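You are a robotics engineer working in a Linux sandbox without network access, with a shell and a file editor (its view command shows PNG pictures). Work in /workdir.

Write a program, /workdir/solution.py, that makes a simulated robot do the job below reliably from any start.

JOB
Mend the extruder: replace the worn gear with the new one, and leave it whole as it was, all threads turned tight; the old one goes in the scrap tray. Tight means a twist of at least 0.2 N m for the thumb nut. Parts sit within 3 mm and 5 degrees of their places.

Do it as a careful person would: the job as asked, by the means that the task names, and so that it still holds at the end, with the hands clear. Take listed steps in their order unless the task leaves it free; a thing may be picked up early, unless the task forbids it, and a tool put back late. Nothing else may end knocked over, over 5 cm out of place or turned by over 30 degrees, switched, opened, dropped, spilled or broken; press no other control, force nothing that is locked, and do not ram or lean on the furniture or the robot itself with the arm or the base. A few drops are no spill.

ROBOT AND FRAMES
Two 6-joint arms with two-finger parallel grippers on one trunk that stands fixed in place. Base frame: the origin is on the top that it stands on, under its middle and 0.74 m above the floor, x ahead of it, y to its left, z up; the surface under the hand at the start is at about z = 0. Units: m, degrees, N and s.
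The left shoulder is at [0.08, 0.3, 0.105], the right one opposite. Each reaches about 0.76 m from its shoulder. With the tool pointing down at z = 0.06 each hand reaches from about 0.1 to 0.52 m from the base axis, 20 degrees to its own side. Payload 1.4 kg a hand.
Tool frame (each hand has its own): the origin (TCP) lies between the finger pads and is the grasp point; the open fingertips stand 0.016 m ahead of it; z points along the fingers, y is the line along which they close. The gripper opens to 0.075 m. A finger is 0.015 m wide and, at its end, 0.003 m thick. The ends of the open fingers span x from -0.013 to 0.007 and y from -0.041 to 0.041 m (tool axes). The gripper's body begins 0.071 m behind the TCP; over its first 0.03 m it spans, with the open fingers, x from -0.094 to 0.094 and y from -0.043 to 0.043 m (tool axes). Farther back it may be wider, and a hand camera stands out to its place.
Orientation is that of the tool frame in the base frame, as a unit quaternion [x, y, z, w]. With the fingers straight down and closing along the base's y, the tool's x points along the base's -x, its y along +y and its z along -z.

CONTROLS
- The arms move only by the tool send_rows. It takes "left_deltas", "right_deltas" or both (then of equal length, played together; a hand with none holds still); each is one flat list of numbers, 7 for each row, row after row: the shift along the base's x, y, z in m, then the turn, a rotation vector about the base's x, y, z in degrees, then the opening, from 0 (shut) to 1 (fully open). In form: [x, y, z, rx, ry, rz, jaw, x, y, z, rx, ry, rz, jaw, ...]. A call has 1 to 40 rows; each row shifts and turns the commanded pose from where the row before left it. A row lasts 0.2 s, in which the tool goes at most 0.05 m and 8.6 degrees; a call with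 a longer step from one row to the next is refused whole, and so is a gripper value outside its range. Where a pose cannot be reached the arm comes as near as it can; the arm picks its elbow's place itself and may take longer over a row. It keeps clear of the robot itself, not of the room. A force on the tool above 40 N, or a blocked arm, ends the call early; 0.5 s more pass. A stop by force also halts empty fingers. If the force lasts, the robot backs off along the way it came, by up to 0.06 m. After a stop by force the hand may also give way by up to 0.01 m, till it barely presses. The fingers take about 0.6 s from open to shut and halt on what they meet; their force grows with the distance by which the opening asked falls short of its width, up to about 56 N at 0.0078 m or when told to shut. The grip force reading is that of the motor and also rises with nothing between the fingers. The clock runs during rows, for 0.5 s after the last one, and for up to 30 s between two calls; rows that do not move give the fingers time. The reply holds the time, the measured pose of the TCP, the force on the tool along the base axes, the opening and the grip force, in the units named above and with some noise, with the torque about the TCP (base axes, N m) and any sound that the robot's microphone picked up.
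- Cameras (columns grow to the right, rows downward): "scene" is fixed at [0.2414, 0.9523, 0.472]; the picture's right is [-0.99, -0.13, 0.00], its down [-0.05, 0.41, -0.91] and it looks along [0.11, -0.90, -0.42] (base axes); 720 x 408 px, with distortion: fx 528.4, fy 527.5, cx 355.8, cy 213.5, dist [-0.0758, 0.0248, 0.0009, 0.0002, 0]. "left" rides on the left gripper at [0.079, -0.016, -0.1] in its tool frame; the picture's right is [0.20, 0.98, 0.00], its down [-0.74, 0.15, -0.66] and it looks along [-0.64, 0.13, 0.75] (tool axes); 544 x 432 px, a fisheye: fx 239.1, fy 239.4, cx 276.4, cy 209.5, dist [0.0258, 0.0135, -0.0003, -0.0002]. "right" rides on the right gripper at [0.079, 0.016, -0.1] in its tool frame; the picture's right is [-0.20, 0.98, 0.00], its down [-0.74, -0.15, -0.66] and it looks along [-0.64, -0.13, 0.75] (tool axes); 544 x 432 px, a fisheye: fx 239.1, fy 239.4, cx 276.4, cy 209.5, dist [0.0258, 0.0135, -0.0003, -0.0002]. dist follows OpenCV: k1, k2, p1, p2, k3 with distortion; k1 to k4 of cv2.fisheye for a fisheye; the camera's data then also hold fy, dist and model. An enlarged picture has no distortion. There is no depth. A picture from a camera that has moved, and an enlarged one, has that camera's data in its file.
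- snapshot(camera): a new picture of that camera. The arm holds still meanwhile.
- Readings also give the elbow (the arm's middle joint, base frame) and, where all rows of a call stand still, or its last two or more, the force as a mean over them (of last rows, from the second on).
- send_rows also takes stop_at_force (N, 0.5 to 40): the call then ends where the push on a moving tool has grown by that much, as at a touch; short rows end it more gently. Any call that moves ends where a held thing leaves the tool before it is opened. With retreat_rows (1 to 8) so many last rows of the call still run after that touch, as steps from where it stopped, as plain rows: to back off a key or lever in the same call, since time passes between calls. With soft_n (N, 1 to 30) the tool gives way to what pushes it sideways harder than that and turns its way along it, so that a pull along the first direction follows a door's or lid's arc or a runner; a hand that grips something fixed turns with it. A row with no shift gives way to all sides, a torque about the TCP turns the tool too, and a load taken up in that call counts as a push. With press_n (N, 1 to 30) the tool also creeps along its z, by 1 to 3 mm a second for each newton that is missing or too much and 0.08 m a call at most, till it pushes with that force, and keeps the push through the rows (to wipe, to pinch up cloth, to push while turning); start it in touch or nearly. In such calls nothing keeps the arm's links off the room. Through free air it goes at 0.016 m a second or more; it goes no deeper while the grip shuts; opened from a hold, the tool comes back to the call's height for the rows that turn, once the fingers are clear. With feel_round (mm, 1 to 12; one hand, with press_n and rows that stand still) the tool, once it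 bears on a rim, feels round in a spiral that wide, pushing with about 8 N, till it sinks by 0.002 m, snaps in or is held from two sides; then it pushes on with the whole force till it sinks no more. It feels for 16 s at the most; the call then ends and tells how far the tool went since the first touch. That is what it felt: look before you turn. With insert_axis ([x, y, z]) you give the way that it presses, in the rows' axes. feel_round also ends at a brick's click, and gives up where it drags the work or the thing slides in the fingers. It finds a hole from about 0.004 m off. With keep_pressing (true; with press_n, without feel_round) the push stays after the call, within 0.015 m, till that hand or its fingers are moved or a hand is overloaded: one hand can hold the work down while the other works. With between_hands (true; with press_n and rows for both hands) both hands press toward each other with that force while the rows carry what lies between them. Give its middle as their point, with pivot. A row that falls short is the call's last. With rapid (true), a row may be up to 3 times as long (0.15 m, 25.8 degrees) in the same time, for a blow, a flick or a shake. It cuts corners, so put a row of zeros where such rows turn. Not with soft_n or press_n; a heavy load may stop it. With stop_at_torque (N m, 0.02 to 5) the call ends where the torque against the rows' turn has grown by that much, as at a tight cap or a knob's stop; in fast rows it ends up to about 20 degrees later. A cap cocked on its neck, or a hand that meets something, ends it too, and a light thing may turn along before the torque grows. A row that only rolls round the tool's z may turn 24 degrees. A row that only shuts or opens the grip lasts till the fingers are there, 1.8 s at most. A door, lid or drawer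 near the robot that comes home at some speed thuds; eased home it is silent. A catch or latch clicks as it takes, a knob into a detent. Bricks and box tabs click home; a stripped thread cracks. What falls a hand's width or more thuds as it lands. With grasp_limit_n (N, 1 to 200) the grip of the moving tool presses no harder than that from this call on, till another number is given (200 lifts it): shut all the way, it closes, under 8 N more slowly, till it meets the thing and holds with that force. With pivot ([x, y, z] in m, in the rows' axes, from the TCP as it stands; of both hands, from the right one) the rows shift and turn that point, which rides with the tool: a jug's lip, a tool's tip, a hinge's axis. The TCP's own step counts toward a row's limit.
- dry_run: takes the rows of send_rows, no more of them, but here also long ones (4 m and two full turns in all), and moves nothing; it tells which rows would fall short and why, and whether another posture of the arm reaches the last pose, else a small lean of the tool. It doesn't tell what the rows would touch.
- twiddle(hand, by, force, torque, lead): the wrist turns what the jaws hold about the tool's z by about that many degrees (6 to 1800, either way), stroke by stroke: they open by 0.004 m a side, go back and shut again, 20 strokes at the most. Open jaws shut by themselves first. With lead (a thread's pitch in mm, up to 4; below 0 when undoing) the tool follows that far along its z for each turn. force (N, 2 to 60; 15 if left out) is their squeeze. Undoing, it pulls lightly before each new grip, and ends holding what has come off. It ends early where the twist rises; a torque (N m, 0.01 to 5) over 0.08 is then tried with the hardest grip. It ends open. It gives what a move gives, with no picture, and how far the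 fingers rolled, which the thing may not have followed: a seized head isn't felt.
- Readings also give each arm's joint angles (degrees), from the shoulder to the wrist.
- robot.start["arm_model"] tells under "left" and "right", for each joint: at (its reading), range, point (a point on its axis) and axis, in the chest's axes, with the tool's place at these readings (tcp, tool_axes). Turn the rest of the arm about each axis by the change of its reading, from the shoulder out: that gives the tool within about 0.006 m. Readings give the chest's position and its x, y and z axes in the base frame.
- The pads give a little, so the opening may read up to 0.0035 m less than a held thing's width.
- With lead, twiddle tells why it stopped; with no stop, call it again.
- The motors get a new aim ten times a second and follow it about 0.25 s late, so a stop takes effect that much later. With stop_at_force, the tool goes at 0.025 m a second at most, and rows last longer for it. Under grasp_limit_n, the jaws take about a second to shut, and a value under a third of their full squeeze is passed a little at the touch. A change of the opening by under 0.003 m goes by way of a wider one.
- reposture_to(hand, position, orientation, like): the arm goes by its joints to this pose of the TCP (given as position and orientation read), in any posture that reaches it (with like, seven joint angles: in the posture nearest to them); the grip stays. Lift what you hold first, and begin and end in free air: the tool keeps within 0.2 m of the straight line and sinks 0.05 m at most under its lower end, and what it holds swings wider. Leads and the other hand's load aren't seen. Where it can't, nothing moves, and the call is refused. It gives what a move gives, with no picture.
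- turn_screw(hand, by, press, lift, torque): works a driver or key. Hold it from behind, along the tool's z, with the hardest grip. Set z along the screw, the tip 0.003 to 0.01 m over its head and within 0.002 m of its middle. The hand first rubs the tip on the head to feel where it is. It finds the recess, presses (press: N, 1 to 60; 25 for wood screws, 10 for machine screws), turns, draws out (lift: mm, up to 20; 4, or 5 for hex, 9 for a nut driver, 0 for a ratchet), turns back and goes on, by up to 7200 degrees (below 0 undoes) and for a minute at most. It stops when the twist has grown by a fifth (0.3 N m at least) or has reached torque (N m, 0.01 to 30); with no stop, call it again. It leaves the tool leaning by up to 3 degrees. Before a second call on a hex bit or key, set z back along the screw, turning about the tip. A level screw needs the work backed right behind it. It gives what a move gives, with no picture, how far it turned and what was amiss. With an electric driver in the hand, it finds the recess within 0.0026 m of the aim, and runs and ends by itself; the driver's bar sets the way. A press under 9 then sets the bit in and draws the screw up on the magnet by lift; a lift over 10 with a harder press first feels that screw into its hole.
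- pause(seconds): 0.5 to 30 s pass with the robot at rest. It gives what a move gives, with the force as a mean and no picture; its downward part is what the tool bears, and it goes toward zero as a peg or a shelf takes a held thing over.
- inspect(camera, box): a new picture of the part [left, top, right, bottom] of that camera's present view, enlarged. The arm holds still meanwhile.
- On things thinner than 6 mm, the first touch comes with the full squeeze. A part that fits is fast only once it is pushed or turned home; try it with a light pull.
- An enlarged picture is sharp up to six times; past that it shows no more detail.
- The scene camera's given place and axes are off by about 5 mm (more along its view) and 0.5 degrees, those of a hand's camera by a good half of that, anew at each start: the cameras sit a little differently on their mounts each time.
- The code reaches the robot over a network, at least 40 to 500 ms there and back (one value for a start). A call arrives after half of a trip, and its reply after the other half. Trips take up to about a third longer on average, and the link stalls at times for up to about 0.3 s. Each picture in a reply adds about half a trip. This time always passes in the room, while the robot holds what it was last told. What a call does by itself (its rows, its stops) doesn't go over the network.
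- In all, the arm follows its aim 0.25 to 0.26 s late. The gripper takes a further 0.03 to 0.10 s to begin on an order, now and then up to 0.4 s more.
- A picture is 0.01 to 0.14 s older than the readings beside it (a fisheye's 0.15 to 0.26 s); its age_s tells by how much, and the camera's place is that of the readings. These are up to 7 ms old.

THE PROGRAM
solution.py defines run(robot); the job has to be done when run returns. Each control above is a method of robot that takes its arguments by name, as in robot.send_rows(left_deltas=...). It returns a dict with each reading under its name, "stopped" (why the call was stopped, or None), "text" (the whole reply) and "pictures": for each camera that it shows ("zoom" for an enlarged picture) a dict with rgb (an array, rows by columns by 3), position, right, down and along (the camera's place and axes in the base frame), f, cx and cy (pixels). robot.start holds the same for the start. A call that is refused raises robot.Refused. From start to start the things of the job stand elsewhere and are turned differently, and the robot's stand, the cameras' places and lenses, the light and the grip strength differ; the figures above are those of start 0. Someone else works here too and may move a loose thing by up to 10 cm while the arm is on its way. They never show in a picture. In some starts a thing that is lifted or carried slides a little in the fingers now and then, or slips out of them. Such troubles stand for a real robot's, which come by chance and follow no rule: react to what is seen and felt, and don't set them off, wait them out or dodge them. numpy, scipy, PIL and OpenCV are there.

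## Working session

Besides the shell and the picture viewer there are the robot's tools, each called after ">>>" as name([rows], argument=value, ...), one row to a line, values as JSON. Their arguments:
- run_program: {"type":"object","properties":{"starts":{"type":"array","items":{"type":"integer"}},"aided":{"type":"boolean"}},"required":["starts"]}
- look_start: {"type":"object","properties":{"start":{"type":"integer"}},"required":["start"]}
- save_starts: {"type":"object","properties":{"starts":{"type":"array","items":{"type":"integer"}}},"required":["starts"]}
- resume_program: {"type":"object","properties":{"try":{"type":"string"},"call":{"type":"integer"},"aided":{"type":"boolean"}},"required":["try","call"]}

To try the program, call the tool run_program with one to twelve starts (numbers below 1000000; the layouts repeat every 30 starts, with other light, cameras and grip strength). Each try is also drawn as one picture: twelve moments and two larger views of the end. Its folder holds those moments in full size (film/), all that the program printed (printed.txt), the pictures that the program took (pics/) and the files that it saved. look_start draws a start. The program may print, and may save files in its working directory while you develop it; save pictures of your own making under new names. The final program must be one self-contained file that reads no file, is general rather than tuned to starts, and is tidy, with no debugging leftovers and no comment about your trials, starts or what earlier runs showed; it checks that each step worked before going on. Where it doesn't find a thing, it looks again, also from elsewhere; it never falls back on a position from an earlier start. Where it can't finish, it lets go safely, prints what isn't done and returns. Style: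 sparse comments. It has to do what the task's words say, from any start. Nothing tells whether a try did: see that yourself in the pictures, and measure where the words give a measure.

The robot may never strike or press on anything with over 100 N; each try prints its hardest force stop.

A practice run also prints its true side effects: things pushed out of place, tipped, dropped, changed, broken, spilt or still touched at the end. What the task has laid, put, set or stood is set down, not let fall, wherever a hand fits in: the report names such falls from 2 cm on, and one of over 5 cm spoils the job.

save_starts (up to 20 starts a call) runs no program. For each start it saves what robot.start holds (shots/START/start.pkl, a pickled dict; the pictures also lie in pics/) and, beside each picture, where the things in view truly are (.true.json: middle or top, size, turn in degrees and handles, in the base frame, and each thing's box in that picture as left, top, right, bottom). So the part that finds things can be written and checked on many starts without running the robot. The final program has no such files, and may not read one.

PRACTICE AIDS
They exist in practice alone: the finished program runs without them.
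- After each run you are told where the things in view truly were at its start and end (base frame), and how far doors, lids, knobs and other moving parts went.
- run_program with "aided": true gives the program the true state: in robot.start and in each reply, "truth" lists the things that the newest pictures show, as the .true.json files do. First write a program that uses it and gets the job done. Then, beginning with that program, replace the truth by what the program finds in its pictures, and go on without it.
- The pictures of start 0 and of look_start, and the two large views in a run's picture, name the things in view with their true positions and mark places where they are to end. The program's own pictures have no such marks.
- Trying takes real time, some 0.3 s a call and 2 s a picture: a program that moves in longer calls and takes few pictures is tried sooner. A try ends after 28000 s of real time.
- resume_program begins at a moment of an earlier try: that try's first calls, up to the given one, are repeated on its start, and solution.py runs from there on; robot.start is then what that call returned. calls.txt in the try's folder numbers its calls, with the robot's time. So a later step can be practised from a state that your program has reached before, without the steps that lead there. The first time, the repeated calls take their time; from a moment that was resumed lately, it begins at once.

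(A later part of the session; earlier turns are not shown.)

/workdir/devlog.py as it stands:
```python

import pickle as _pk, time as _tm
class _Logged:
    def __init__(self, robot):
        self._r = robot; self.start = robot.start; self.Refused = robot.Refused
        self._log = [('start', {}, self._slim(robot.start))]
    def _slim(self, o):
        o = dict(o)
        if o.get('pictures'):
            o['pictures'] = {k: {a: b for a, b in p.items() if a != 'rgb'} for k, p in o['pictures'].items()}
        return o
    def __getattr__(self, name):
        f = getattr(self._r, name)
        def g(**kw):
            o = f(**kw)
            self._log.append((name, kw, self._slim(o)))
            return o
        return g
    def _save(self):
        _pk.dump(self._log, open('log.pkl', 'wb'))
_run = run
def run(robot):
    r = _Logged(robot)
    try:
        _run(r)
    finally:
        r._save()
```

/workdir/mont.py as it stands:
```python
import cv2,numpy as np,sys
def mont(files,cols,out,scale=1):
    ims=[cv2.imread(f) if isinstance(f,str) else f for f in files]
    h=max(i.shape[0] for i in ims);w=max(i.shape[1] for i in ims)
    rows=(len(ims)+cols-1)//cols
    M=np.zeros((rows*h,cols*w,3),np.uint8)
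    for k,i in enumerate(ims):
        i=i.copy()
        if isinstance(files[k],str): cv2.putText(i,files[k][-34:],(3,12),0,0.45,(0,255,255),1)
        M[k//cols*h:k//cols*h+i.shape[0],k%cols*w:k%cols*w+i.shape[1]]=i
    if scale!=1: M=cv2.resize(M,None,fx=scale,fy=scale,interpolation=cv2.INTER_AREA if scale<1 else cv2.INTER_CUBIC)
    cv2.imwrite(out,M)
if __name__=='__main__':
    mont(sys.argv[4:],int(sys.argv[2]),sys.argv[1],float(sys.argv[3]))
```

```bash
cd /workdir; d=$(ls -d runs/* | tail -1); head -c 6000 $d/printed.txt; python3 mont.py v/a.jpg 3 0.9 $d/pics/00[4-7]*.png $d/pics/05*.png
```

```text
[-0.0007  0.0007 -0.0003] [0.  0.3 0. ] [6.1, -1.8, 2.1] None []
t: 2.0
left_position: [0.3533, 0.1417, 0.1297]
left_orientation: [-0.383, 0.924, 0.001, -0.002]
left_contact_force: [6.1, -1.8, 2.1]
left_moment: [0.04, 0.08, -0.07]
left_grip_width: 0.0451
left_finger_force: 0.1
left_joint angles: [21.3, 17.2, 0.0, 83.8, 79.3, 89.9, 66.3]
left_elbow: [0.151, 0.264, 0.357]
right_position: [0.3972, -0.2984, 0.1308]
right_orientation: [0.002, 1.0, 0.001, -0.002]
right_contact_force: [0.1, 1.0, -0.3]
right_moment: [0.02, 0.04, -0.02]
right_grip_width: 0.0751
right_finger_force: 0.1
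right_joint angles: [0.2, 24.9, 0.0, 72.7, 82.5, 89.9, 0.4]
right_elbow: [0.191, -0.2998, 0.3438]
left joints allow a turn about the tool's z of: [190.0, -50.0]
chest position: [-0.0001, -0.0, 0.1052]
chest axes: [[1.0, 0.0, 0.0], [0.0, 1.0, 0.0], [0.0, 0.0, 1.0]]
[0, 0, 0] [0.3533, 0.1418, 0.1295] [3.7, -0.5, 1.4] [21.3, 17.2, 0.0, 83.7, 79.4, 89.8, 66.3]
[0, 0, 0] [0.3533, 0.1418, 0.1295] [2.9, -0.9, 1.2] [21.3, 17.2, 0.0, 83.8, 79.4, 89.8, 66.3]
taken
1.66 times; it has an f, cx and cy of its own ['stopped', 'text', '1.66 times; it has an f, cx and cy of its own', 'truth', 'pictures']
0.53 times; it has an f, cx and cy of its own
[0.001, 0, 0] [0.3542, 0.1415, 0.1298] [-5.3, 1.1, -3.0] [21.3, 17.3, 0.0, 83.6, 79.4, 89.8, 66.3]
[0.001, 0, 0] [0.356, 0.141, 0.1298] [-4.4, 0.4, -2.4] [21.3, 17.6, 0.0, 83.1, 79.4, 89.8, 66.3]
[0.001, 0, 0] [0.3561, 0.141, 0.1299] [-3.0, -0.2, -0.4] [21.3, 17.6, 0.0, 83.1, 79.4, 89.8, 66.3]
[0.001, 0, 0] [0.3574, 0.141, 0.1301] [-2.8, -0.2, -1.2] [21.1, 17.8, 0.0, 82.8, 79.4, 89.8, 66.3]
[0.001, 0, 0] [0.358, 0.1414, 0.1293] [-3.1, -0.4, -0.7] [21.1, 18.1, 0.0, 82.7, 79.4, 89.9, 66.3]
[0.001, 0, 0] [0.3595, 0.1409, 0.1292] [-3.2, 1.3, -1.5] [21.1, 18.3, 0.0, 82.3, 79.5, 89.9, 66.3]
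[-0.001, 0, 0] [0.3594, 0.1415, 0.1291] [1.6, -1.1, 2.3] [21.0, 18.3, 0.0, 82.4, 79.5, 89.9, 66.2]
[-0.001, 0, 0] [0.3589, 0.1413, 0.1288] [2.7, -1.3, 0.1] [21.1, 18.2, 0.0, 82.6, 79.4, 89.9, 66.3]
[-0.001, 0, 0] [0.3571, 0.1412, 0.1295] [2.7, 0.0, 0.9] [21.2, 17.9, 0.0, 82.9, 79.4, 89.8, 66.3]
[-0.001, 0, 0] [0.3563, 0.1414, 0.129] [3.1, 0.0, 1.6] [21.2, 17.8, 0.0, 83.1, 79.4, 89.8, 66.3]
[-0.001, 0, 0] [0.3553, 0.1414, 0.1297] [2.8, 0.3, 0.7] [21.2, 17.5, 0.0, 83.3, 79.4, 89.8, 66.3]
[-0.001, 0, 0] [0.3536, 0.1419, 0.1294] [5.1, -2.5, 0.8] [21.3, 17.2, 0.0, 83.7, 79.4, 89.8, 66.3]
[0, 0.001, 0] [0.3537, 0.1422, 0.1298] [3.4, -1.0, 0.3] [21.2, 17.1, 0.0, 83.7, 79.4, 89.8, 66.3]
[0, 0.001, 0] [0.3535, 0.1424, 0.1296] [1.9, -1.0, 1.3] [21.2, 17.1, 0.0, 83.8, 79.4, 89.8, 66.3]
[0, 0.001, 0] [0.3538, 0.1442, 0.1303] [3.8, -2.7, 0.5] [20.9, 16.9, 0.0, 83.9, 79.4, 89.9, 66.1]
[0, 0.001, 0] [0.3531, 0.1449, 0.1294] [2.7, -1.6, 1.0] [20.8, 16.8, 0.0, 84.3, 79.3, 89.9, 66.1]
[0, 0.001, 0] [0.3531, 0.145, 0.1294] [2.5, -2.0, 0.8] [20.8, 16.8, 0.0, 84.3, 79.3, 89.9, 66.1]
[0, 0.001, 0] [0.3535, 0.1461, 0.1291] [2.7, -2.3, 1.2] [20.6, 16.8, 0.0, 84.3, 79.2, 89.9, 65.9]
[0, -0.001, 0] [0.3533, 0.1454, 0.1293] [-0.4, -0.3, -1.9] [20.8, 16.8, 0.0, 84.3, 79.2, 89.9, 65.9]
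[0, -0.001, 0] [0.3533, 0.1446, 0.1293] [1.9, -0.6, 1.2] [20.9, 16.8, 0.0, 84.3, 79.2, 89.9, 66.0]
[0, -0.001, 0] [0.3537, 0.1442, 0.1295] [-0.4, 0.1, 0.3] [20.9, 16.9, 0.0, 84.1, 79.2, 89.9, 66.0]
[0, -0.001, 0] [0.353, 0.1435, 0.1294] [-0.9, 1.2, -0.7] [21.1, 16.9, 0.0, 84.2, 79.2, 89.9, 66.1]
[0, -0.001, 0] [0.353, 0.1421, 0.1297] [-2.8, 0.8, -1.0] [21.3, 16.9, 0.0, 84.1, 79.2, 89.8, 66.3]
[0, -0.001, 0] [0.3543, 0.1412, 0.1299] [-6.1, 4.2, -3.0] [21.4, 17.1, 0.0, 83.7, 79.2, 89.8, 66.4]
[0, 0, -0.001] [0.3542, 0.1416, 0.1295] [0.3, 1.0, 1.5] [21.3, 17.1, 0.0, 83.8, 79.2, 89.8, 66.3]
[0, 0, -0.001] [0.354, 0.1411, 0.1284] [0.2, 0.0, 0.9] [21.4, 17.2, 0.0, 84.1, 78.9, 89.8, 66.4]
[0, 0, -0.001] [0.3535, 0.1413, 0.1266] [-1.5, 2.0, -1.4] [21.4, 17.1, 0.0, 84.5, 78.6, 89.8, 66.4]
[0, 0, -0.001] [0.3536, 0.1415, 0.1256] [3.3, -0.8, 0.3] [21.4, 17.1, 0.0, 84.8, 78.4, 89.8, 66.4]
[0, 0, -0.001] [0.3533, 0.1408, 0.1247] [1.7, -0.7, 0.7] [21.4, 17.1, 0.0, 85.0, 78.2, 89.8, 66.5]
[0, 0, -0.001] [0.3538, 0.1406, 0.1244] [0.5, 0.2, 1.6] [21.4, 17.1, 0.0, 85.0, 78.0, 89.8, 66.5]
[0, 0, 0.001] [0.3539, 0.1411, 0.1245] [-0.7, 0.6, -1.2] [21.4, 17.1, 0.0, 85.0, 78.0, 89.8, 66.5]
[0, 0, 0.001] [0.3541, 0.1411, 0.1256] [-1.6, 0.7, -1.7] [21.4, 17.1, 0.0, 84.7, 78.2, 89.8, 66.5]
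[0, 0, 0.001] [0.3536, 0.141, 0.126] [-0.1, 0.3, -1.4] [21.4, 17.1, 0.0, 84.7, 78.4, 89.8, 66.5]
[0, 0, 0.001] [0.3542, 0.1407, 0.1277] [-4.0, 1.8, -2.9] [21.4, 17.1, 0.0, 84.3, 78.6, 89.8, 66.5]
[0, 0, 0.001] [0.3546, 0.1404, 0.1287] [-2.7, 0.8, -0.8] [21.4, 17.2, 0.0, 84.0, 78.9, 89.8, 66.5]
[0, 0, 0.001] [0.3549, 0.1407, 0.1299] [-3.0, 1.5, -1.6] [21.4, 17.2, 0.0, 83.6, 79.2, 89.8, 66.5]
[-0.001   0.0005 -0.0009] [ 0.1 -0.1  0.1] [-4.2, 4.7, -2.4] None []
{'stopped': None, 'text': 'left hand would fall short: row 1 (row 1: joint 4 at its end (1 is at the shoulder); short by 0.141 m and 0.0 degrees; no clear posture reaches the last pose from here; it does with the tool turned by [0.0, -30.0, 0.0] degrees about the base axes)', 'left hand would fall short': 'row 1 (row 1: joint 4 at its end (1 is at the shoulder); short by 0.141 m and 0.0 degrees; no clear posture reaches the last pose from here; it does with the tool turned by [0.0, -30.0, 0.0] degrees about the base axes)', 'truth': [{'name': 'new gear', 'centre': [0.424, 0.227, 0.011], 'size': [0.025, 0.024, 0.021], 'yaw': 143.0, 'tilt': 0, 'foot_top_z': [0.0, 0.021]}, {'name': 'extruder cover', 'centre': [0.354, 0.141, 0.066], 'size': [0.104, 0.044, 0.01], 'yaw': -135.0, 'tilt': 0, 'foot_top_z': [0.061, 0.071]}, {'name': 'thumb nut', 'centre': [0.382, 0.17, 0.079], 'size': [0.027, 0.027, 0.016], 'yaw': -135.0, 'tilt': 0, 'foot_top_z': [0.071, 0.087]}, {'name': 'thumb nut', 'centre': [0.325, 0.113, 0.079], 'size': [0.027, 0.027, 0.016], 'yaw': -135.0, 'tilt': 0, 'foot_top_z': [0.071, 0.087]}, {'name': 'scrap tray', 'top': [0.53, 0.276, 0.0
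```

View /workdir/v/a.jpg

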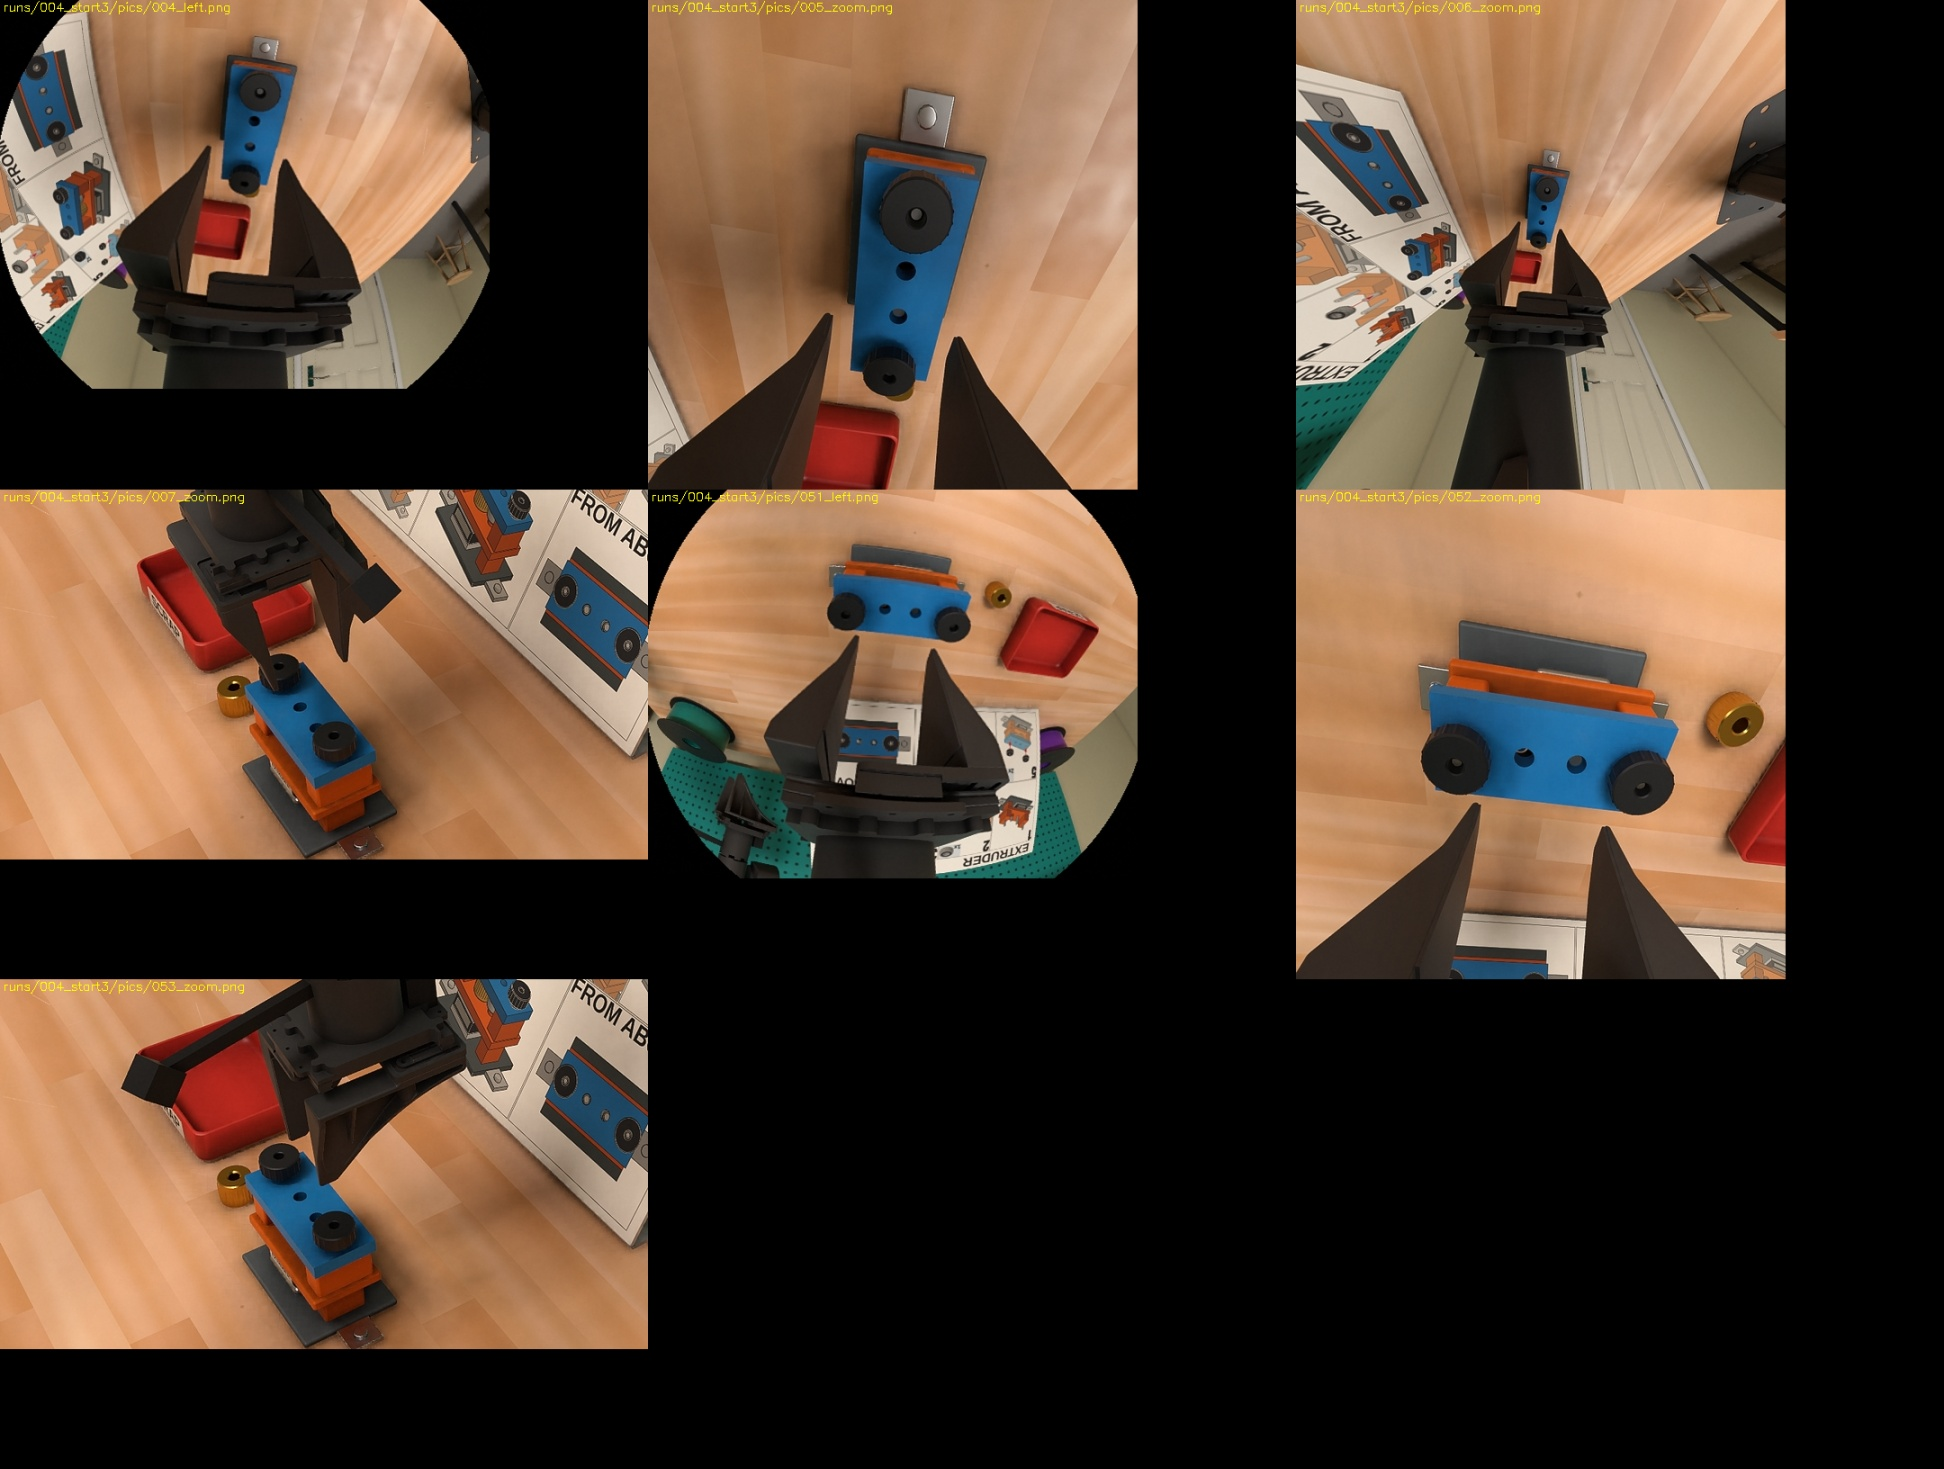

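```bash
cd /workdir
cat > base0.py <<'E'
import numpy as np, cv2
from scipy.spatial.transform import Rotation as Rot
def pose(R=np.eye(3),p=(0,0,0)):
    T=np.eye(4);T[:3,:3]=R;T[:3,3]=p;return T
def inv(T): return pose(T[:3,:3].T,-T[:3,:3].T@T[:3,3])
def rot(v): return cv2.Rodrigues(np.asarray(v,float))[0]
def rotvec(R): return Rot.from_matrix(R[:3,:3]).as_rotvec()
def rz(deg): return rot([0,0,np.radians(deg)])
def app(T,P): return np.asarray(P)@T[:3,:3].T+T[:3,3]
DOWN=np.diag([-1.,1,-1])
class Cam:
    def __init__(s,p):
        s.rgb=p.get('rgb')
        u,_,vt=np.linalg.svd(np.c_[p['right'],p['down'],p['along']])
        s.T=pose(u@vt,p['position'])
        s.f=np.array([p['f'],p.get('fy',p['f'])]);s.c=np.array([p['cx'],p['cy']])
        s.model=p.get('model');s.dist=np.asarray(p.get('dist',np.zeros(5)),float)
    def pix(s,P):
        P=np.asarray(P,float);k=s.dist
        if s.model=='fisheye':
            r=np.hypot(P[...,0],P[...,1])+1e-12;t=np.arctan2(r,P[...,2]);q=t*t
            xy=P[...,:2]*(t*(1+q*(k[0]+q*(k[1]+q*(k[2]+q*k[3]))))/r)[...,None]
        else:
            xy=P[...,:2]/np.maximum(P[...,2:],1e-6)
            if s.model:
                x,y=xy[...,0],xy[...,1];q=x*x+y*y;g=1+q*(k[0]+q*(k[1]+q*k[4]))
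                xy=np.stack([x*g+2*k[2]*x*y+k[3]*(q+2*x*x),y*g+k[2]*(q+2*y*y)+2*k[3]*x*y],-1)
        return xy*s.f+s.c
    def rays(s,uv):
        K=np.array([[s.f[0],0,s.c[0]],[0,s.f[1],s.c[1]],[0,0,1]])
        uv=np.asarray(uv,float).reshape(-1,1,2)
        xy=(cv2.fisheye.undistortPoints(uv,K,s.dist) if s.model=='fisheye' else cv2.undistortPoints(uv,K,s.dist)).reshape(-1,2)
        return np.c_[xy,np.ones(len(xy))]
J=[0,1,3,4,5,6]
class Chain:
    def __init__(s,start,side):
        m=start['arm_model'][side]
        C=pose(np.array(start['chest axes']).T,start['chest position'])
        s.at=np.radians(np.array(m['at'])[J]);s.rng=np.radians(np.array(m['range'])[J])
        s.pt=app(C,np.array(m['point'])[J]);s.ax=np.array(m['axis'])[J]@C[:3,:3].T
        s.ax/=np.linalg.norm(s.ax,axis=1)[:,None]
        u,_,vt=np.linalg.svd(np.array(m['tool_axes']).T)
        s.home=C@pose(u@vt,m['tcp'])
    def fk(s,q,jac=False):
        T=np.eye(4);A=[];P=[]
        for a,p,d in zip(s.ax,s.pt,q-s.at):
            A.append(T[:3,:3]@a);P.append(app(T,p))
            R=rot(a*d);T=T@pose(R,p-R@p)
        T=T@s.home
        if jac: return T,np.r_[np.cross(A,T[:3,3]-np.array(P)).T,np.array(A).T]
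        return T
    def ik(s,T,q=None):
        q=(s.at if q is None else q).copy()
        for _ in range(60):
            F,Jm=s.fk(q,True)
            e=np.r_[T[:3,3]-F[:3,3],rotvec(T[:3,:3]@F[:3,:3].T)]
            if np.abs(e).max()<1e-6: return q
            d=np.linalg.solve(Jm.T@Jm+1e-6*np.eye(6),Jm.T@e)
            q+=d*min(1,0.4/np.abs(d).max())
        return None
    def margin(s,q): return -9 if q is None else np.degrees(min((q-s.rng[:,0]).min(),(s.rng[:,1]-q).min()))
def readpose(o,side): return pose(Rot.from_quat(o[side+'_orientation']).as_matrix(),o[side+'_position'])
E
cat > ex2.py <<'E'
def run(robot):
    o=robot.start
    T={t['name']:t for t in o['truth'] if 'centre' in t}
    c=np.array(T['extruder cover']['centre']);yaw=T['extruder cover']['yaw']
    E=pose(rz(yaw),[c[0],c[1],0])
    side='left' if c[1]>0.01 else 'right'
    ch=Chain(o,side);cam=Cam(o['pictures'][side]);M=inv(readpose(o,side))@cam.T
    sc=Cam(o['pictures']['scene'])
    corners=app(E,[[x,y,z] for x,y,z in [(.08,.02,0),(.06,.04,0),(.055,.025,.09)] for x,y in [(x,y),(-x,y),(x,-y),(-x,-y)]])
    uv=sc.pix(app(inv(sc.T),corners))
    robot.inspect(camera='scene',box=[int(v) for v in np.r_[uv.min(0),uv.max(0)]])
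    def move(G,jaw):
        nonlocal o
        F=readpose(o,side);d=G[:3,3]-F[:3,3];rv=np.degrees(rotvec(G[:3,:3]@F[:3,:3].T))
        n=int(max(np.linalg.norm(d)/0.025,np.linalg.norm(rv)/7))+1
        o=robot.send_rows(**{side+'_deltas':[float(x) for x in list(d/n)+list(rv/n)+[jaw]]*n+[0,0,0,0,0,0,jaw]*2})
        if o['stopped']: print(o['stopped'])
    G=readpose(o,side);G[2,3]=0.14
    for j in (1,0.6,0.33,0):
        move(G,j);move(G,j)
        robot.inspect(camera=side,box=[180,130,370,260])
    rng=np.random.default_rng(0)
    az=np.degrees(np.arctan2(c[1]-ch.pt[0][1],c[0]-ch.pt[0][0]))
    q=ch.at
    for roll in list(range(0,101,20))+list(range(90,-101,-15))+list(range(-90,1,20)):
        for k in range(200):
            R=rot(np.r_[rng.normal(0,0.08,2),0])@rz(az+roll)@DOWN
            G=pose(R,[c[0]+rng.uniform(-.04,.04),c[1]+rng.uniform(-.04,.04),rng.uniform(.12,.16)])
            q1=ch.ik(G,q)
            if ch.margin(q1)>2: break
        else: continue
        q=q1
        move(G,1)
        uv=cam.pix(app(inv(readpose(o,side)@M),corners))
        b=np.clip(np.r_[uv.min(0)-5,uv.max(0)+5],0,[544,432,544,432])
        robot.inspect(camera=side,box=[int(v) for v in b])
E
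cat base0.py ex2.py devlog.py > solution.py
```

```text
(no output)
```

>>> run_program(starts=[3,22,17], aided=true)

```text
start 3: the program ran to its end; ended at 53 s after 61 calls; force stops 0; side effects: none; picture: runs/005_start3/film.png
truly, at the start (base frame, m): new gear middle [0.424, 0.227, 0.011], turned 143.0 degrees; extruder cover middle [0.354, 0.141, 0.066], turned -135.0 degrees; thumb nut middle [0.382, 0.17, 0.079], turned -135.0 degrees; thumb nut middle [0.325, 0.113, 0.079], turned -135.0 degrees; worn gear middle [0.362, 0.15, 0.049], turned -135.0 degrees; scrap tray top [0.53, 0.276, 0.004], turned -135.0 degrees; scrap tray middle [0.53, 0.276, 0.015], turned -135.0 degrees; filament reel middle [0.29, -0.431, 0.033], turned -135.0 degrees; leaflet middle [0.636, 0.017, 0.133], turned -134.0 degrees
truly, at the end (base frame, m): idler bearing middle [0.344, 0.132, 0.049], turned -135.0 degrees; new gear middle [0.424, 0.227, 0.011], turned 143.0 degrees; extruder cover middle [0.354, 0.141, 0.066], turned -135.0 degrees; thumb nut middle [0.382, 0.17, 0.079], turned -135.0 degrees; thumb nut middle [0.325, 0.113, 0.079], turned -135.0 degrees; worn gear middle [0.362, 0.15, 0.049], turned -135.0 degrees; scrap tray top [0.53, 0.276, 0.004], turned -135.0 degrees; filament reel middle [0.29, -0.431, 0.033], turned -135.0 degrees; scrap tray middle [0.53, 0.276, 0.015], turned -135.0 degrees; leaflet middle [0.636, 0.017, 0.133], turned -134.0 degrees

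start 22: the program ran to its end; ended at 74 s after 61 calls; force stops 0; side effects: none; picture: runs/005_start22/film.png
truly, at the start (base frame, m): new gear middle [0.351, -0.205, 0.011], turned -73.0 degrees; extruder cover middle [0.283, -0.071, 0.066], turned -45.0 degrees; thumb nut middle [0.255, -0.042, 0.079], turned -45.0 degrees; thumb nut middle [0.311, -0.099, 0.079], turned -45.0 degrees; scrap tray top [0.178, -0.001, 0.004], turned 76.0 degrees; filament reel middle [0.219, 0.502, 0.033], turned -45.0 degrees; leaflet middle [0.542, 0.111, 0.133], turned -35.0 degrees; scrap tray middle [0.178, -0.001, 0.015], turned 76.0 degrees
truly, at the end (base frame, m): idler bearing middle [0.293, -0.081, 0.049], turned -45.0 degrees; new gear middle [0.351, -0.205, 0.011], turned -73.0 degrees; extruder cover middle [0.283, -0.071, 0.066], turned -45.0 degrees; thumb nut middle [0.255, -0.042, 0.079], turned -45.0 degrees; thumb nut middle [0.311, -0.099, 0.079], turned -45.0 degrees; scrap tray top [0.178, -0.001, 0.004], turned 76.0 degrees; filament reel middle [0.219, 0.502, 0.033], turned -45.0 degrees; scrap tray middle [0.178, -0.001, 0.015], turned 76.0 degrees; leaflet middle [0.542, 0.111, 0.133], turned -35.0 degrees

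start 17: the program ran to its end; ended at 54 s after 61 calls; force stops 0; side effects: none; picture: runs/005_start17/film.png
truly, at the start (base frame, m): idler bearing middle [0.273, 0.061, 0.049], turned -135.0 degrees; new gear middle [0.161, 0.077, 0.011], turned 6.0 degrees; extruder cover middle [0.283, 0.071, 0.066], turned -135.0 degrees; thumb nut middle [0.311, 0.099, 0.079], turned -135.0 degrees; thumb nut middle [0.255, 0.042, 0.079], turned -135.0 degrees; worn gear middle [0.291, 0.079, 0.049], turned -135.0 degrees; scrap tray top [0.46, 0.205, 0.004], turned -135.0 degrees; scrap tray middle [0.46, 0.205, 0.015], turned -135.0 degrees; filament reel middle [0.219, -0.502, 0.033], turned -135.0 degrees; leaflet middle [0.559, -0.062, 0.133], turned -125.0 degrees
truly, at the end (base frame, m): idler bearing middle [0.273, 0.061, 0.049], turned -135.0 degrees; new gear middle [0.161, 0.077, 0.011], turned 6.0 degrees; extruder cover middle [0.283, 0.071, 0.066], turned -135.0 degrees; thumb nut middle [0.311, 0.099, 0.079], turned -135.0 degrees; thumb nut middle [0.255, 0.042, 0.079], turned -135.0 degrees; worn gear middle [0.291, 0.079, 0.049], turned -135.0 degrees; scrap tray top [0.46, 0.205, 0.004], turned -135.0 degrees; scrap tray middle [0.46, 0.205, 0.015], turned -135.0 degrees; filament reel middle [0.219, -0.502, 0.033], turned -135.0 degrees; leaflet middle [0.559, -0.062, 0.133], turned -125.0 degrees
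```

```bash
cd /workdir; d=runs/005_start3; ls $d/pics/*.png | wc -l;  python3 mont.py v/a.jpg 6 0.5 $(ls $d/pics/*zoom.png | tail -n +2 | head -24)
```

```text
32
```

View /workdir/v/a.jpg

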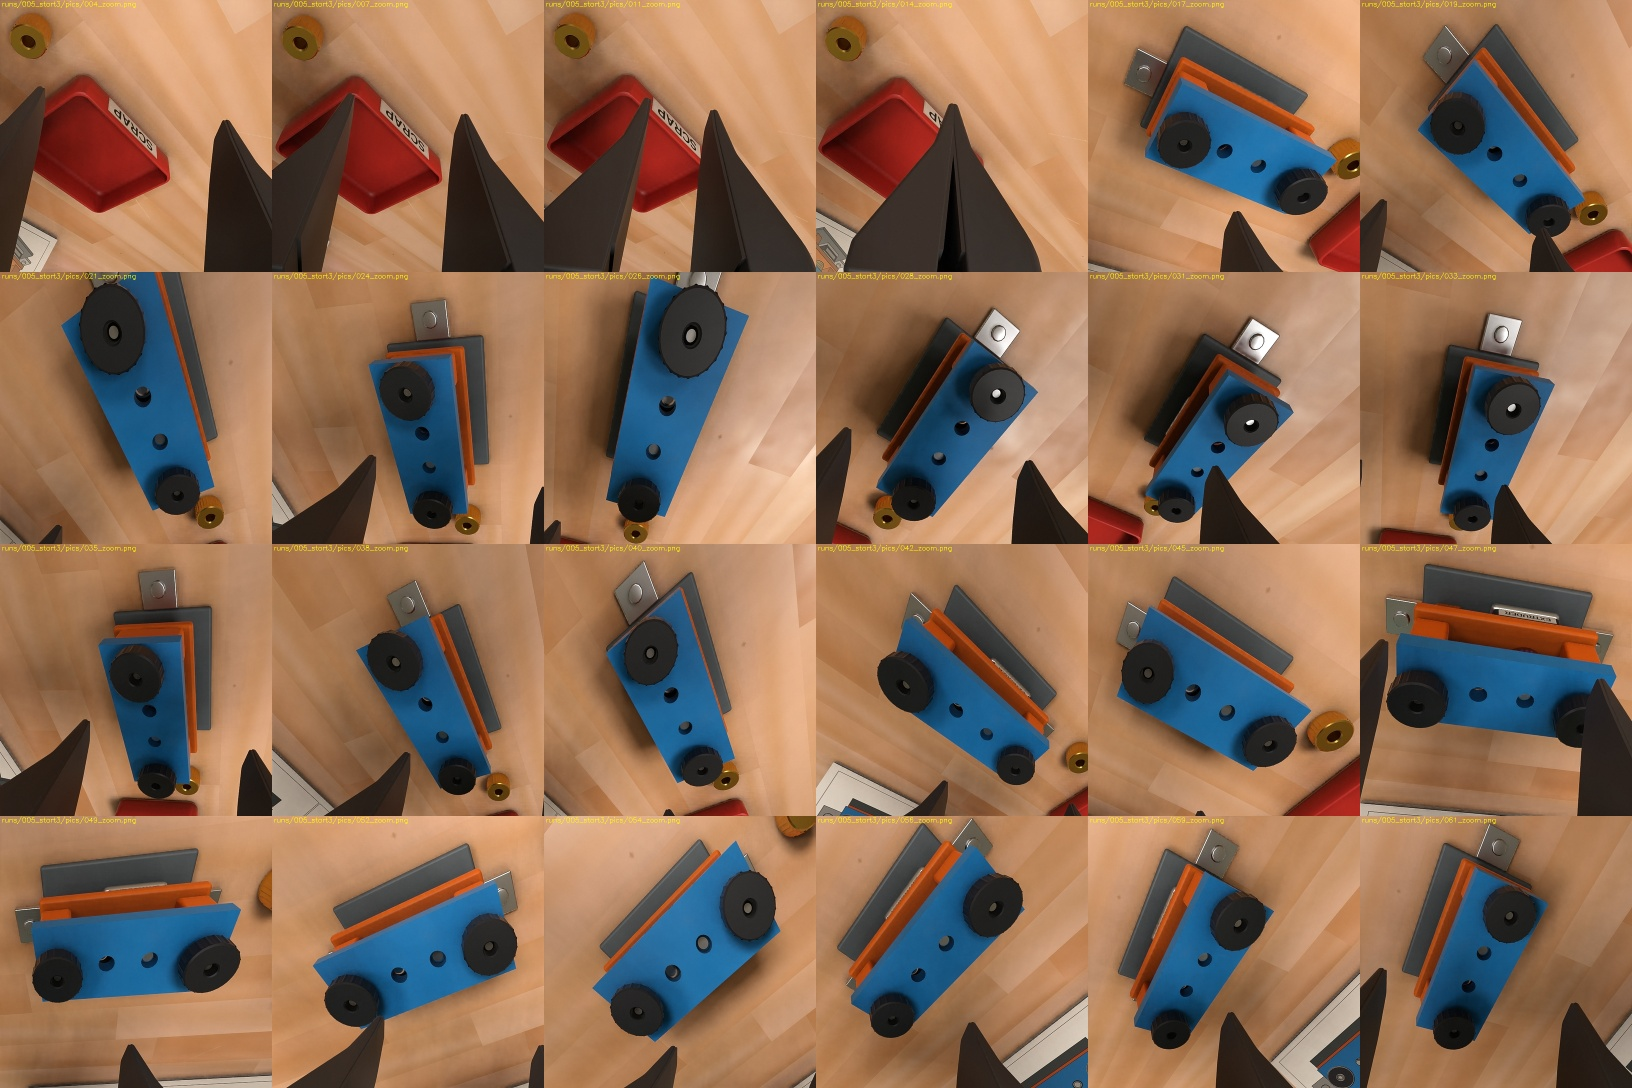

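```bash
cd /workdir; cat > shape0.py <<'E'
def unit(v): return v/(np.linalg.norm(v,axis=-1,keepdims=True)+1e-12)
class Box:
    def __init__(s,lo,hi,r,tone,edge=True):
        s.lo,s.hi,s.r,s.tone,s.edge=np.array(lo,float),np.array(hi,float),r,tone,edge
        s.n=np.maximum(2,np.round((s.hi-s.lo)/0.0025)).astype(int)
    def outline(s,C):
        lo,hi=s.lo+s.r,s.hi-s.r;out=[]
        for k in range(3):
            i,j=(k+1)%3,(k+2)%3;n=s.n[k]
            for a in(-1,1):
                for b in(-1,1):
                    P=np.zeros((n,3));P[:,k]=lo[k]+(np.arange(n)+.5)/n*(hi[k]-lo[k])
                    P[:,i]=hi[i] if a>0 else lo[i];P[:,j]=hi[j] if b>0 else lo[j]
                    t=np.zeros((n,3));t[:,k]=1
                    o=unit(np.cross(t,P-C));o*=np.sign(o[0,i]*a+o[0,j]*b)
                    ok=(o[:,i]*a>0)&(o[:,j]*b>0)
                    out.append((P+s.r*o,t,o,ok))
        return [np.concatenate(x) for x in zip(*out)]
    def span(s,C,D,g):
        g=g-0.3*s.r
        with np.errstate(all='ignore'):
            a,b=(s.lo-g-C)/D,(s.hi+g-C)/D
        return np.minimum(a,b).max(1),np.maximum(a,b).min(1)
class Cyl:
    def __init__(s,x,R,z0,z1,r,tone,edge=True):
        s.c,s.R,s.z,s.r,s.tone,s.edge=np.array([x,0.,0]),R,(z0,z1),r,tone,edge
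        s.n=(40 if R>0.008 else 16),max(2,int(round((z1-z0)/0.002)))
    def outline(s,C):
        out=[];a=np.arange(s.n[0])*2*np.pi/s.n[0];Z=np.array([0,0,1.])
        rad=np.c_[np.cos(a),np.sin(a),0*a];t=np.cross(Z,rad)
        for sg,z in((-1,s.z[0]+s.r),(1,s.z[1]-s.r)):
            P=s.c+(s.R-s.r)*rad+z*Z
            o=unit(np.cross(t,P-C));o*=np.sign((o*(rad+sg*Z)).sum(1))[:,None]
            out.append((P+s.r*o,t,o,((o*rad).sum(1)>0)&(o[:,2]*sg>0)))
        d=(C-s.c)[:2];L=np.hypot(*d);n=s.n[1]
        for sg in(-1,1):
            b=np.arctan2(d[1],d[0])+sg*np.arccos(min(1,s.R/L));o=np.tile([np.cos(b),np.sin(b),0],(n,1))
            z=s.z[0]+s.r+(np.arange(n)+.5)/n*(s.z[1]-s.z[0]-2*s.r)
            out.append((s.c+s.R*o+z[:,None]*Z,np.tile(Z,(n,1)),o,np.full(n,L>s.R+0.15*abs(C[2]-s.z[1]))))
        return [np.concatenate(x) for x in zip(*out)]
    def span(s,C,D,g):
        g=g-0.3*s.r;c=(C-s.c)[:2];A=(D[:,:2]**2).sum(1)+1e-15;B=D[:,:2]@c
        q=B*B-A*(c@c-(s.R+g)**2);w=np.sqrt(np.maximum(q,0))
        with np.errstate(all='ignore'): a,b=(s.z[0]-g-C[2])/D[:,2],(s.z[1]+g-C[2])/D[:,2]
        return np.maximum((-B-w)/A,np.minimum(a,b)),np.where(q>0,np.minimum((-B+w)/A,np.maximum(a,b)),-1e9)
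class Hole:
    def __init__(s,x,R,z,tone):
        s.c,s.R,s.tone,s.edge=np.array([x,0.,z]),R,tone,True;s.n=16
    def outline(s,C):
        a=np.arange(16)*np.pi/8;rad=np.c_[np.cos(a),np.sin(a),0*a]
        return s.c+s.R*rad,np.cross([0,0,1.],rad),-rad,np.full(16,C[2]>s.c[2])
    def span(s,C,D,g): return np.ones(len(D)),np.zeros(len(D))
def outline(solids,C):
    parts=[list(s.outline(C)) for s in solids]
    P,t,o,ok=[np.concatenate(x) for x in zip(*parts)]
    idx=np.concatenate([np.full(len(p[0]),i) for i,p in enumerate(parts)])
    for i,s in enumerate(solids):
        a,b=s.span(C,P-C,0.0)
        ok&=~((a<b)&(a<1-0.001/np.linalg.norm(P-C,axis=1))&(idx!=i))
        if not s.edge: ok&=idx!=i
    return P,t,o,ok,idx
def tones(rgb):
    x=cv2.GaussianBlur(rgb.astype(np.float32),(0,0),0.8);r,g,b=x[...,0],x[...,1],x[...,2];v=x.max(2)
    ramp=lambda a,lo,hi:np.clip((a-lo)/(hi-lo),0,1)
    return dict(blue=ramp((b-r)/(v+15),.2,.45),orange=ramp((r-b)/(v+5),.68,.8)*ramp(g/(r+1),.55,.48)*ramp((g-b)/(r+1),.08,.16),
       dark=ramp(v,130,90)*ramp((v-x.min(2))/(v+20),.4,.25),any=np.ones_like(v))
def edges(cam,maps,uv,n,tone,reach):
    s=np.arange(-reach-3,reach+3.01,.5);t=n[:,::-1]*[1,-1]
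    G=(uv[:,None]+s[None,:,None]*n[:,None]).astype(np.float32)
    img=cam.rgb.astype(np.float32)
    prof=sum(cv2.remap(img,(G+k*t[:,None]).astype(np.float32),None,cv2.INTER_LINEAR,borderMode=cv2.BORDER_REPLICATE) for k in(-1.5,0,1.5))/3
    from scipy.ndimage import gaussian_filter1d
    g=np.linalg.norm(gaussian_filter1d(prof,1.6,axis=1,order=1),axis=2)*2
    m=np.zeros(g.shape)
    for k in set(tone):
        i=tone==k;m[i]=cv2.remap(maps[k],G[i],None,cv2.INTER_LINEAR)
    inner=m[:,1:-11];outer=m[:,11:-1]*(tone!='any')[:,None];c=g[:,6:-6];l=g[:,5:-7];r=g[:,7:-5]
    sc=c/(c+8)*(0.05+inner)*(1-0.6*outer)*((c>=l)&(c>r))*np.exp(-.5*(s[6:-6]/reach)**2)
    k=sc.argmax(1);i=np.arange(len(k))
    d=s[6:-6][k]+.25*(l[i,k]-r[i,k])/np.minimum(l[i,k]+r[i,k]-2*c[i,k],-1e-6)
    return np.clip(d,-reach,reach),sc[i,k]
def twist(x,c):
    R=rot(x[3:]);return pose(R,x[:3]+c-R@c)
def measure(cam,maps,solids,T,reach,mask=None):
    C=inv(T)[:3,3];P,t,o,ok,idx=outline(solids,C)
    uv=cam.pix(app(T,P));tt=unit(cam.pix(app(T,P+1e-4*t))-uv);n=tt[:,::-1]*[1,-1]
    n*=np.sign(((cam.pix(app(T,P+1e-4*o))-uv)*n).sum(1))[:,None]
    h,w=cam.rgb.shape[:2];ok&=(uv>3).all(1)&(uv<[w-4,h-4]).all(1)
    if mask is not None: ok[ok]=mask[uv[ok,1].astype(int),uv[ok,0].astype(int)]==0
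    tone=np.array([s.tone for s in solids])[idx]
    d,sc=edges(cam,maps,uv[ok],n[ok],tone[ok],reach)
    return ok,P[ok],n[ok],uv[ok]+d[:,None]*n[ok],sc,idx[ok]
def fit(cam,solids,T,mask=None,reaches=(24,16,12,8,5,3,3)):
    maps=tones(cam.rgb)
    for reach in reaches:
        ok,P,n,q,sc,idx=measure(cam,maps,solids,T,reach,mask);c=P.mean(0)
        res=lambda T:((cam.pix(app(T,P))-q)*n).sum(1)
        for it in range(5):
            r=res(T);Jm=np.stack([(res(T@twist(e*1e-5,c))-r)/1e-5 for e in np.eye(6)],1)
            w=sc/(1+(r/(reach*(.6,.4,.25,.17,.17)[it]))**2)**2
            H=Jm.T@(Jm*w[:,None])+np.diag([1/.01**2]*3+[1/.02**2]*3)*(reach/3)**2
            T=T@twist(np.linalg.solve(H,-Jm.T@(w*r)),c)
    return T,(ok,P,n,q,sc,idx,res(T))
E
cat > an.py <<'E'
exec(open('/workdir/base0.py').read());exec(open('/workdir/shape0.py').read())
import pickle,glob,json
from mont import mont
np.set_printoptions(precision=2,suppress=True,linewidth=170)
def load(d):
    log=pickle.load(open(d+'/log.pkl','rb'));files=[f for f in sorted(glob.glob(d+'/pics/*.png'),key=lambda f:int(f.split('/')[-1].split('_')[0])) if '/000_' not in f]
    out=[];last=log[0][2];k=0
    for name,kw,o in log[1:]:
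        if 'left_position' in o: last=o
        if o.get('pictures'):
            p=dict(list(o['pictures'].values())[0]);p['rgb']=cv2.imread(files[k])[...,::-1].copy()
            out.append((kw['camera'],Cam(p),last,files[k]));k+=1
    return log,out
PAR=dict(bx0=-50,bx1=50,by=35,bz=4,br=1.5,dx=52,dy=24,dz0=31,dz1=37,dr=1.5,px0=30,px1=50,py=18,pr=1.5,nR=13.3,nz0=76,nz1=87,nr=1.,nh=3,h1=4,h2=4,cz0=61,cz1=71,cx=52,cy=22,kx0=50,kx1=72,ky=11,kz=4)
def model(p):
    p={k:v/1000 for k,v in p.items()};g=type('o',(),p)
    S=[Box((g.bx0,-g.by,0),(g.bx1,g.by,g.bz),g.br,'dark'),Box((-g.dx,-g.dy,g.dz0),(g.dx,g.dy,g.dz1),g.dr,'orange'),
       Box((g.px0,-g.py,.035),(g.px1,g.py,.061),g.pr,'orange'),Box((-g.px1,-g.py,.035),(-g.px0,g.py,.061),g.pr,'orange'),
       Box((-.033,-.021,.004),(.009,.021,.031),.002,'any',False),
       Box((-g.cx,-g.cy,g.cz0),(g.cx,g.cy,g.cz1),0,'blue'),Hole(-.012,g.h1,g.cz1,'blue'),Hole(.014,g.h2,g.cz1,'blue'),
       Box((g.kx0,-g.ky,0),(g.kx1,g.ky,g.kz),.0005,'any'),Box((-g.kx1,-g.ky,0),(-g.kx0,g.ky,g.kz),.0005,'any')]
    for x in(-.04,.04): S+=[Cyl(x,g.nR,g.nz0,g.nz1,g.nr,'dark'),Cyl(x,.008,.071,.076,0,'dark',False)]
    return S
def draw(cam,T,info,k=1):
    im=cv2.resize(cam.rgb[...,::-1],None,fx=k,fy=k,interpolation=cv2.INTER_CUBIC)
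    ok,P,n,q,sc,idx,r=info
    for u,a,b in zip(cam.pix(app(T,P)),sc,r):
        cv2.circle(im,tuple(int(x) for x in np.round(((u+.5)*k-.5)*16)),16,(0,255,0) if a>.2 and abs(b)<1 else (0,0,255),-1,cv2.LINE_AA,4)
    return im
def trueE(log):
    t=[t for t in log[0][2]['truth'] if t['name']=='extruder cover'][0]
    return pose(rz(t['yaw']),t['centre'][:2]+[0])
def coarse(cam,T):
    m=tones(cam.rgb)['blue'];pad=120
    uv=cam.pix(app(T,[[x,y,z] for x in(-.052,.052) for y in(-.022,.022) for z in(.061,.071)]))
    t=np.zeros(m.shape,np.float32);cv2.fillConvexPoly(t,cv2.convexHull(uv.astype(np.int32)),1)
    r=cv2.matchTemplate(np.pad(m-.3,pad),t,cv2.TM_CCORR);d=np.array(cv2.minMaxLoc(r)[3])-pad
    a,b=unit(cam.rays([uv.mean(0),uv.mean(0)+d]))
    return pose(rot(np.cross(a,b)))@T
E
cat > t1.py <<'E'
from an import *
ims=[]
for d in ['runs/005_start3','runs/005_start17']:
    log,pics=load(d);E=trueE(log);S=model(PAR)
    for name,cam,o,f in [pics[i] for i in (0,5,9,20)]:
        T,info=fit(cam,S,coarse(cam,inv(cam.T)@E));ims.append(draw(cam,T,info)[:,-620:])
mont(ims,3,'v/a.jpg')
E
python3 t1.py
```

```text
(no output)
```

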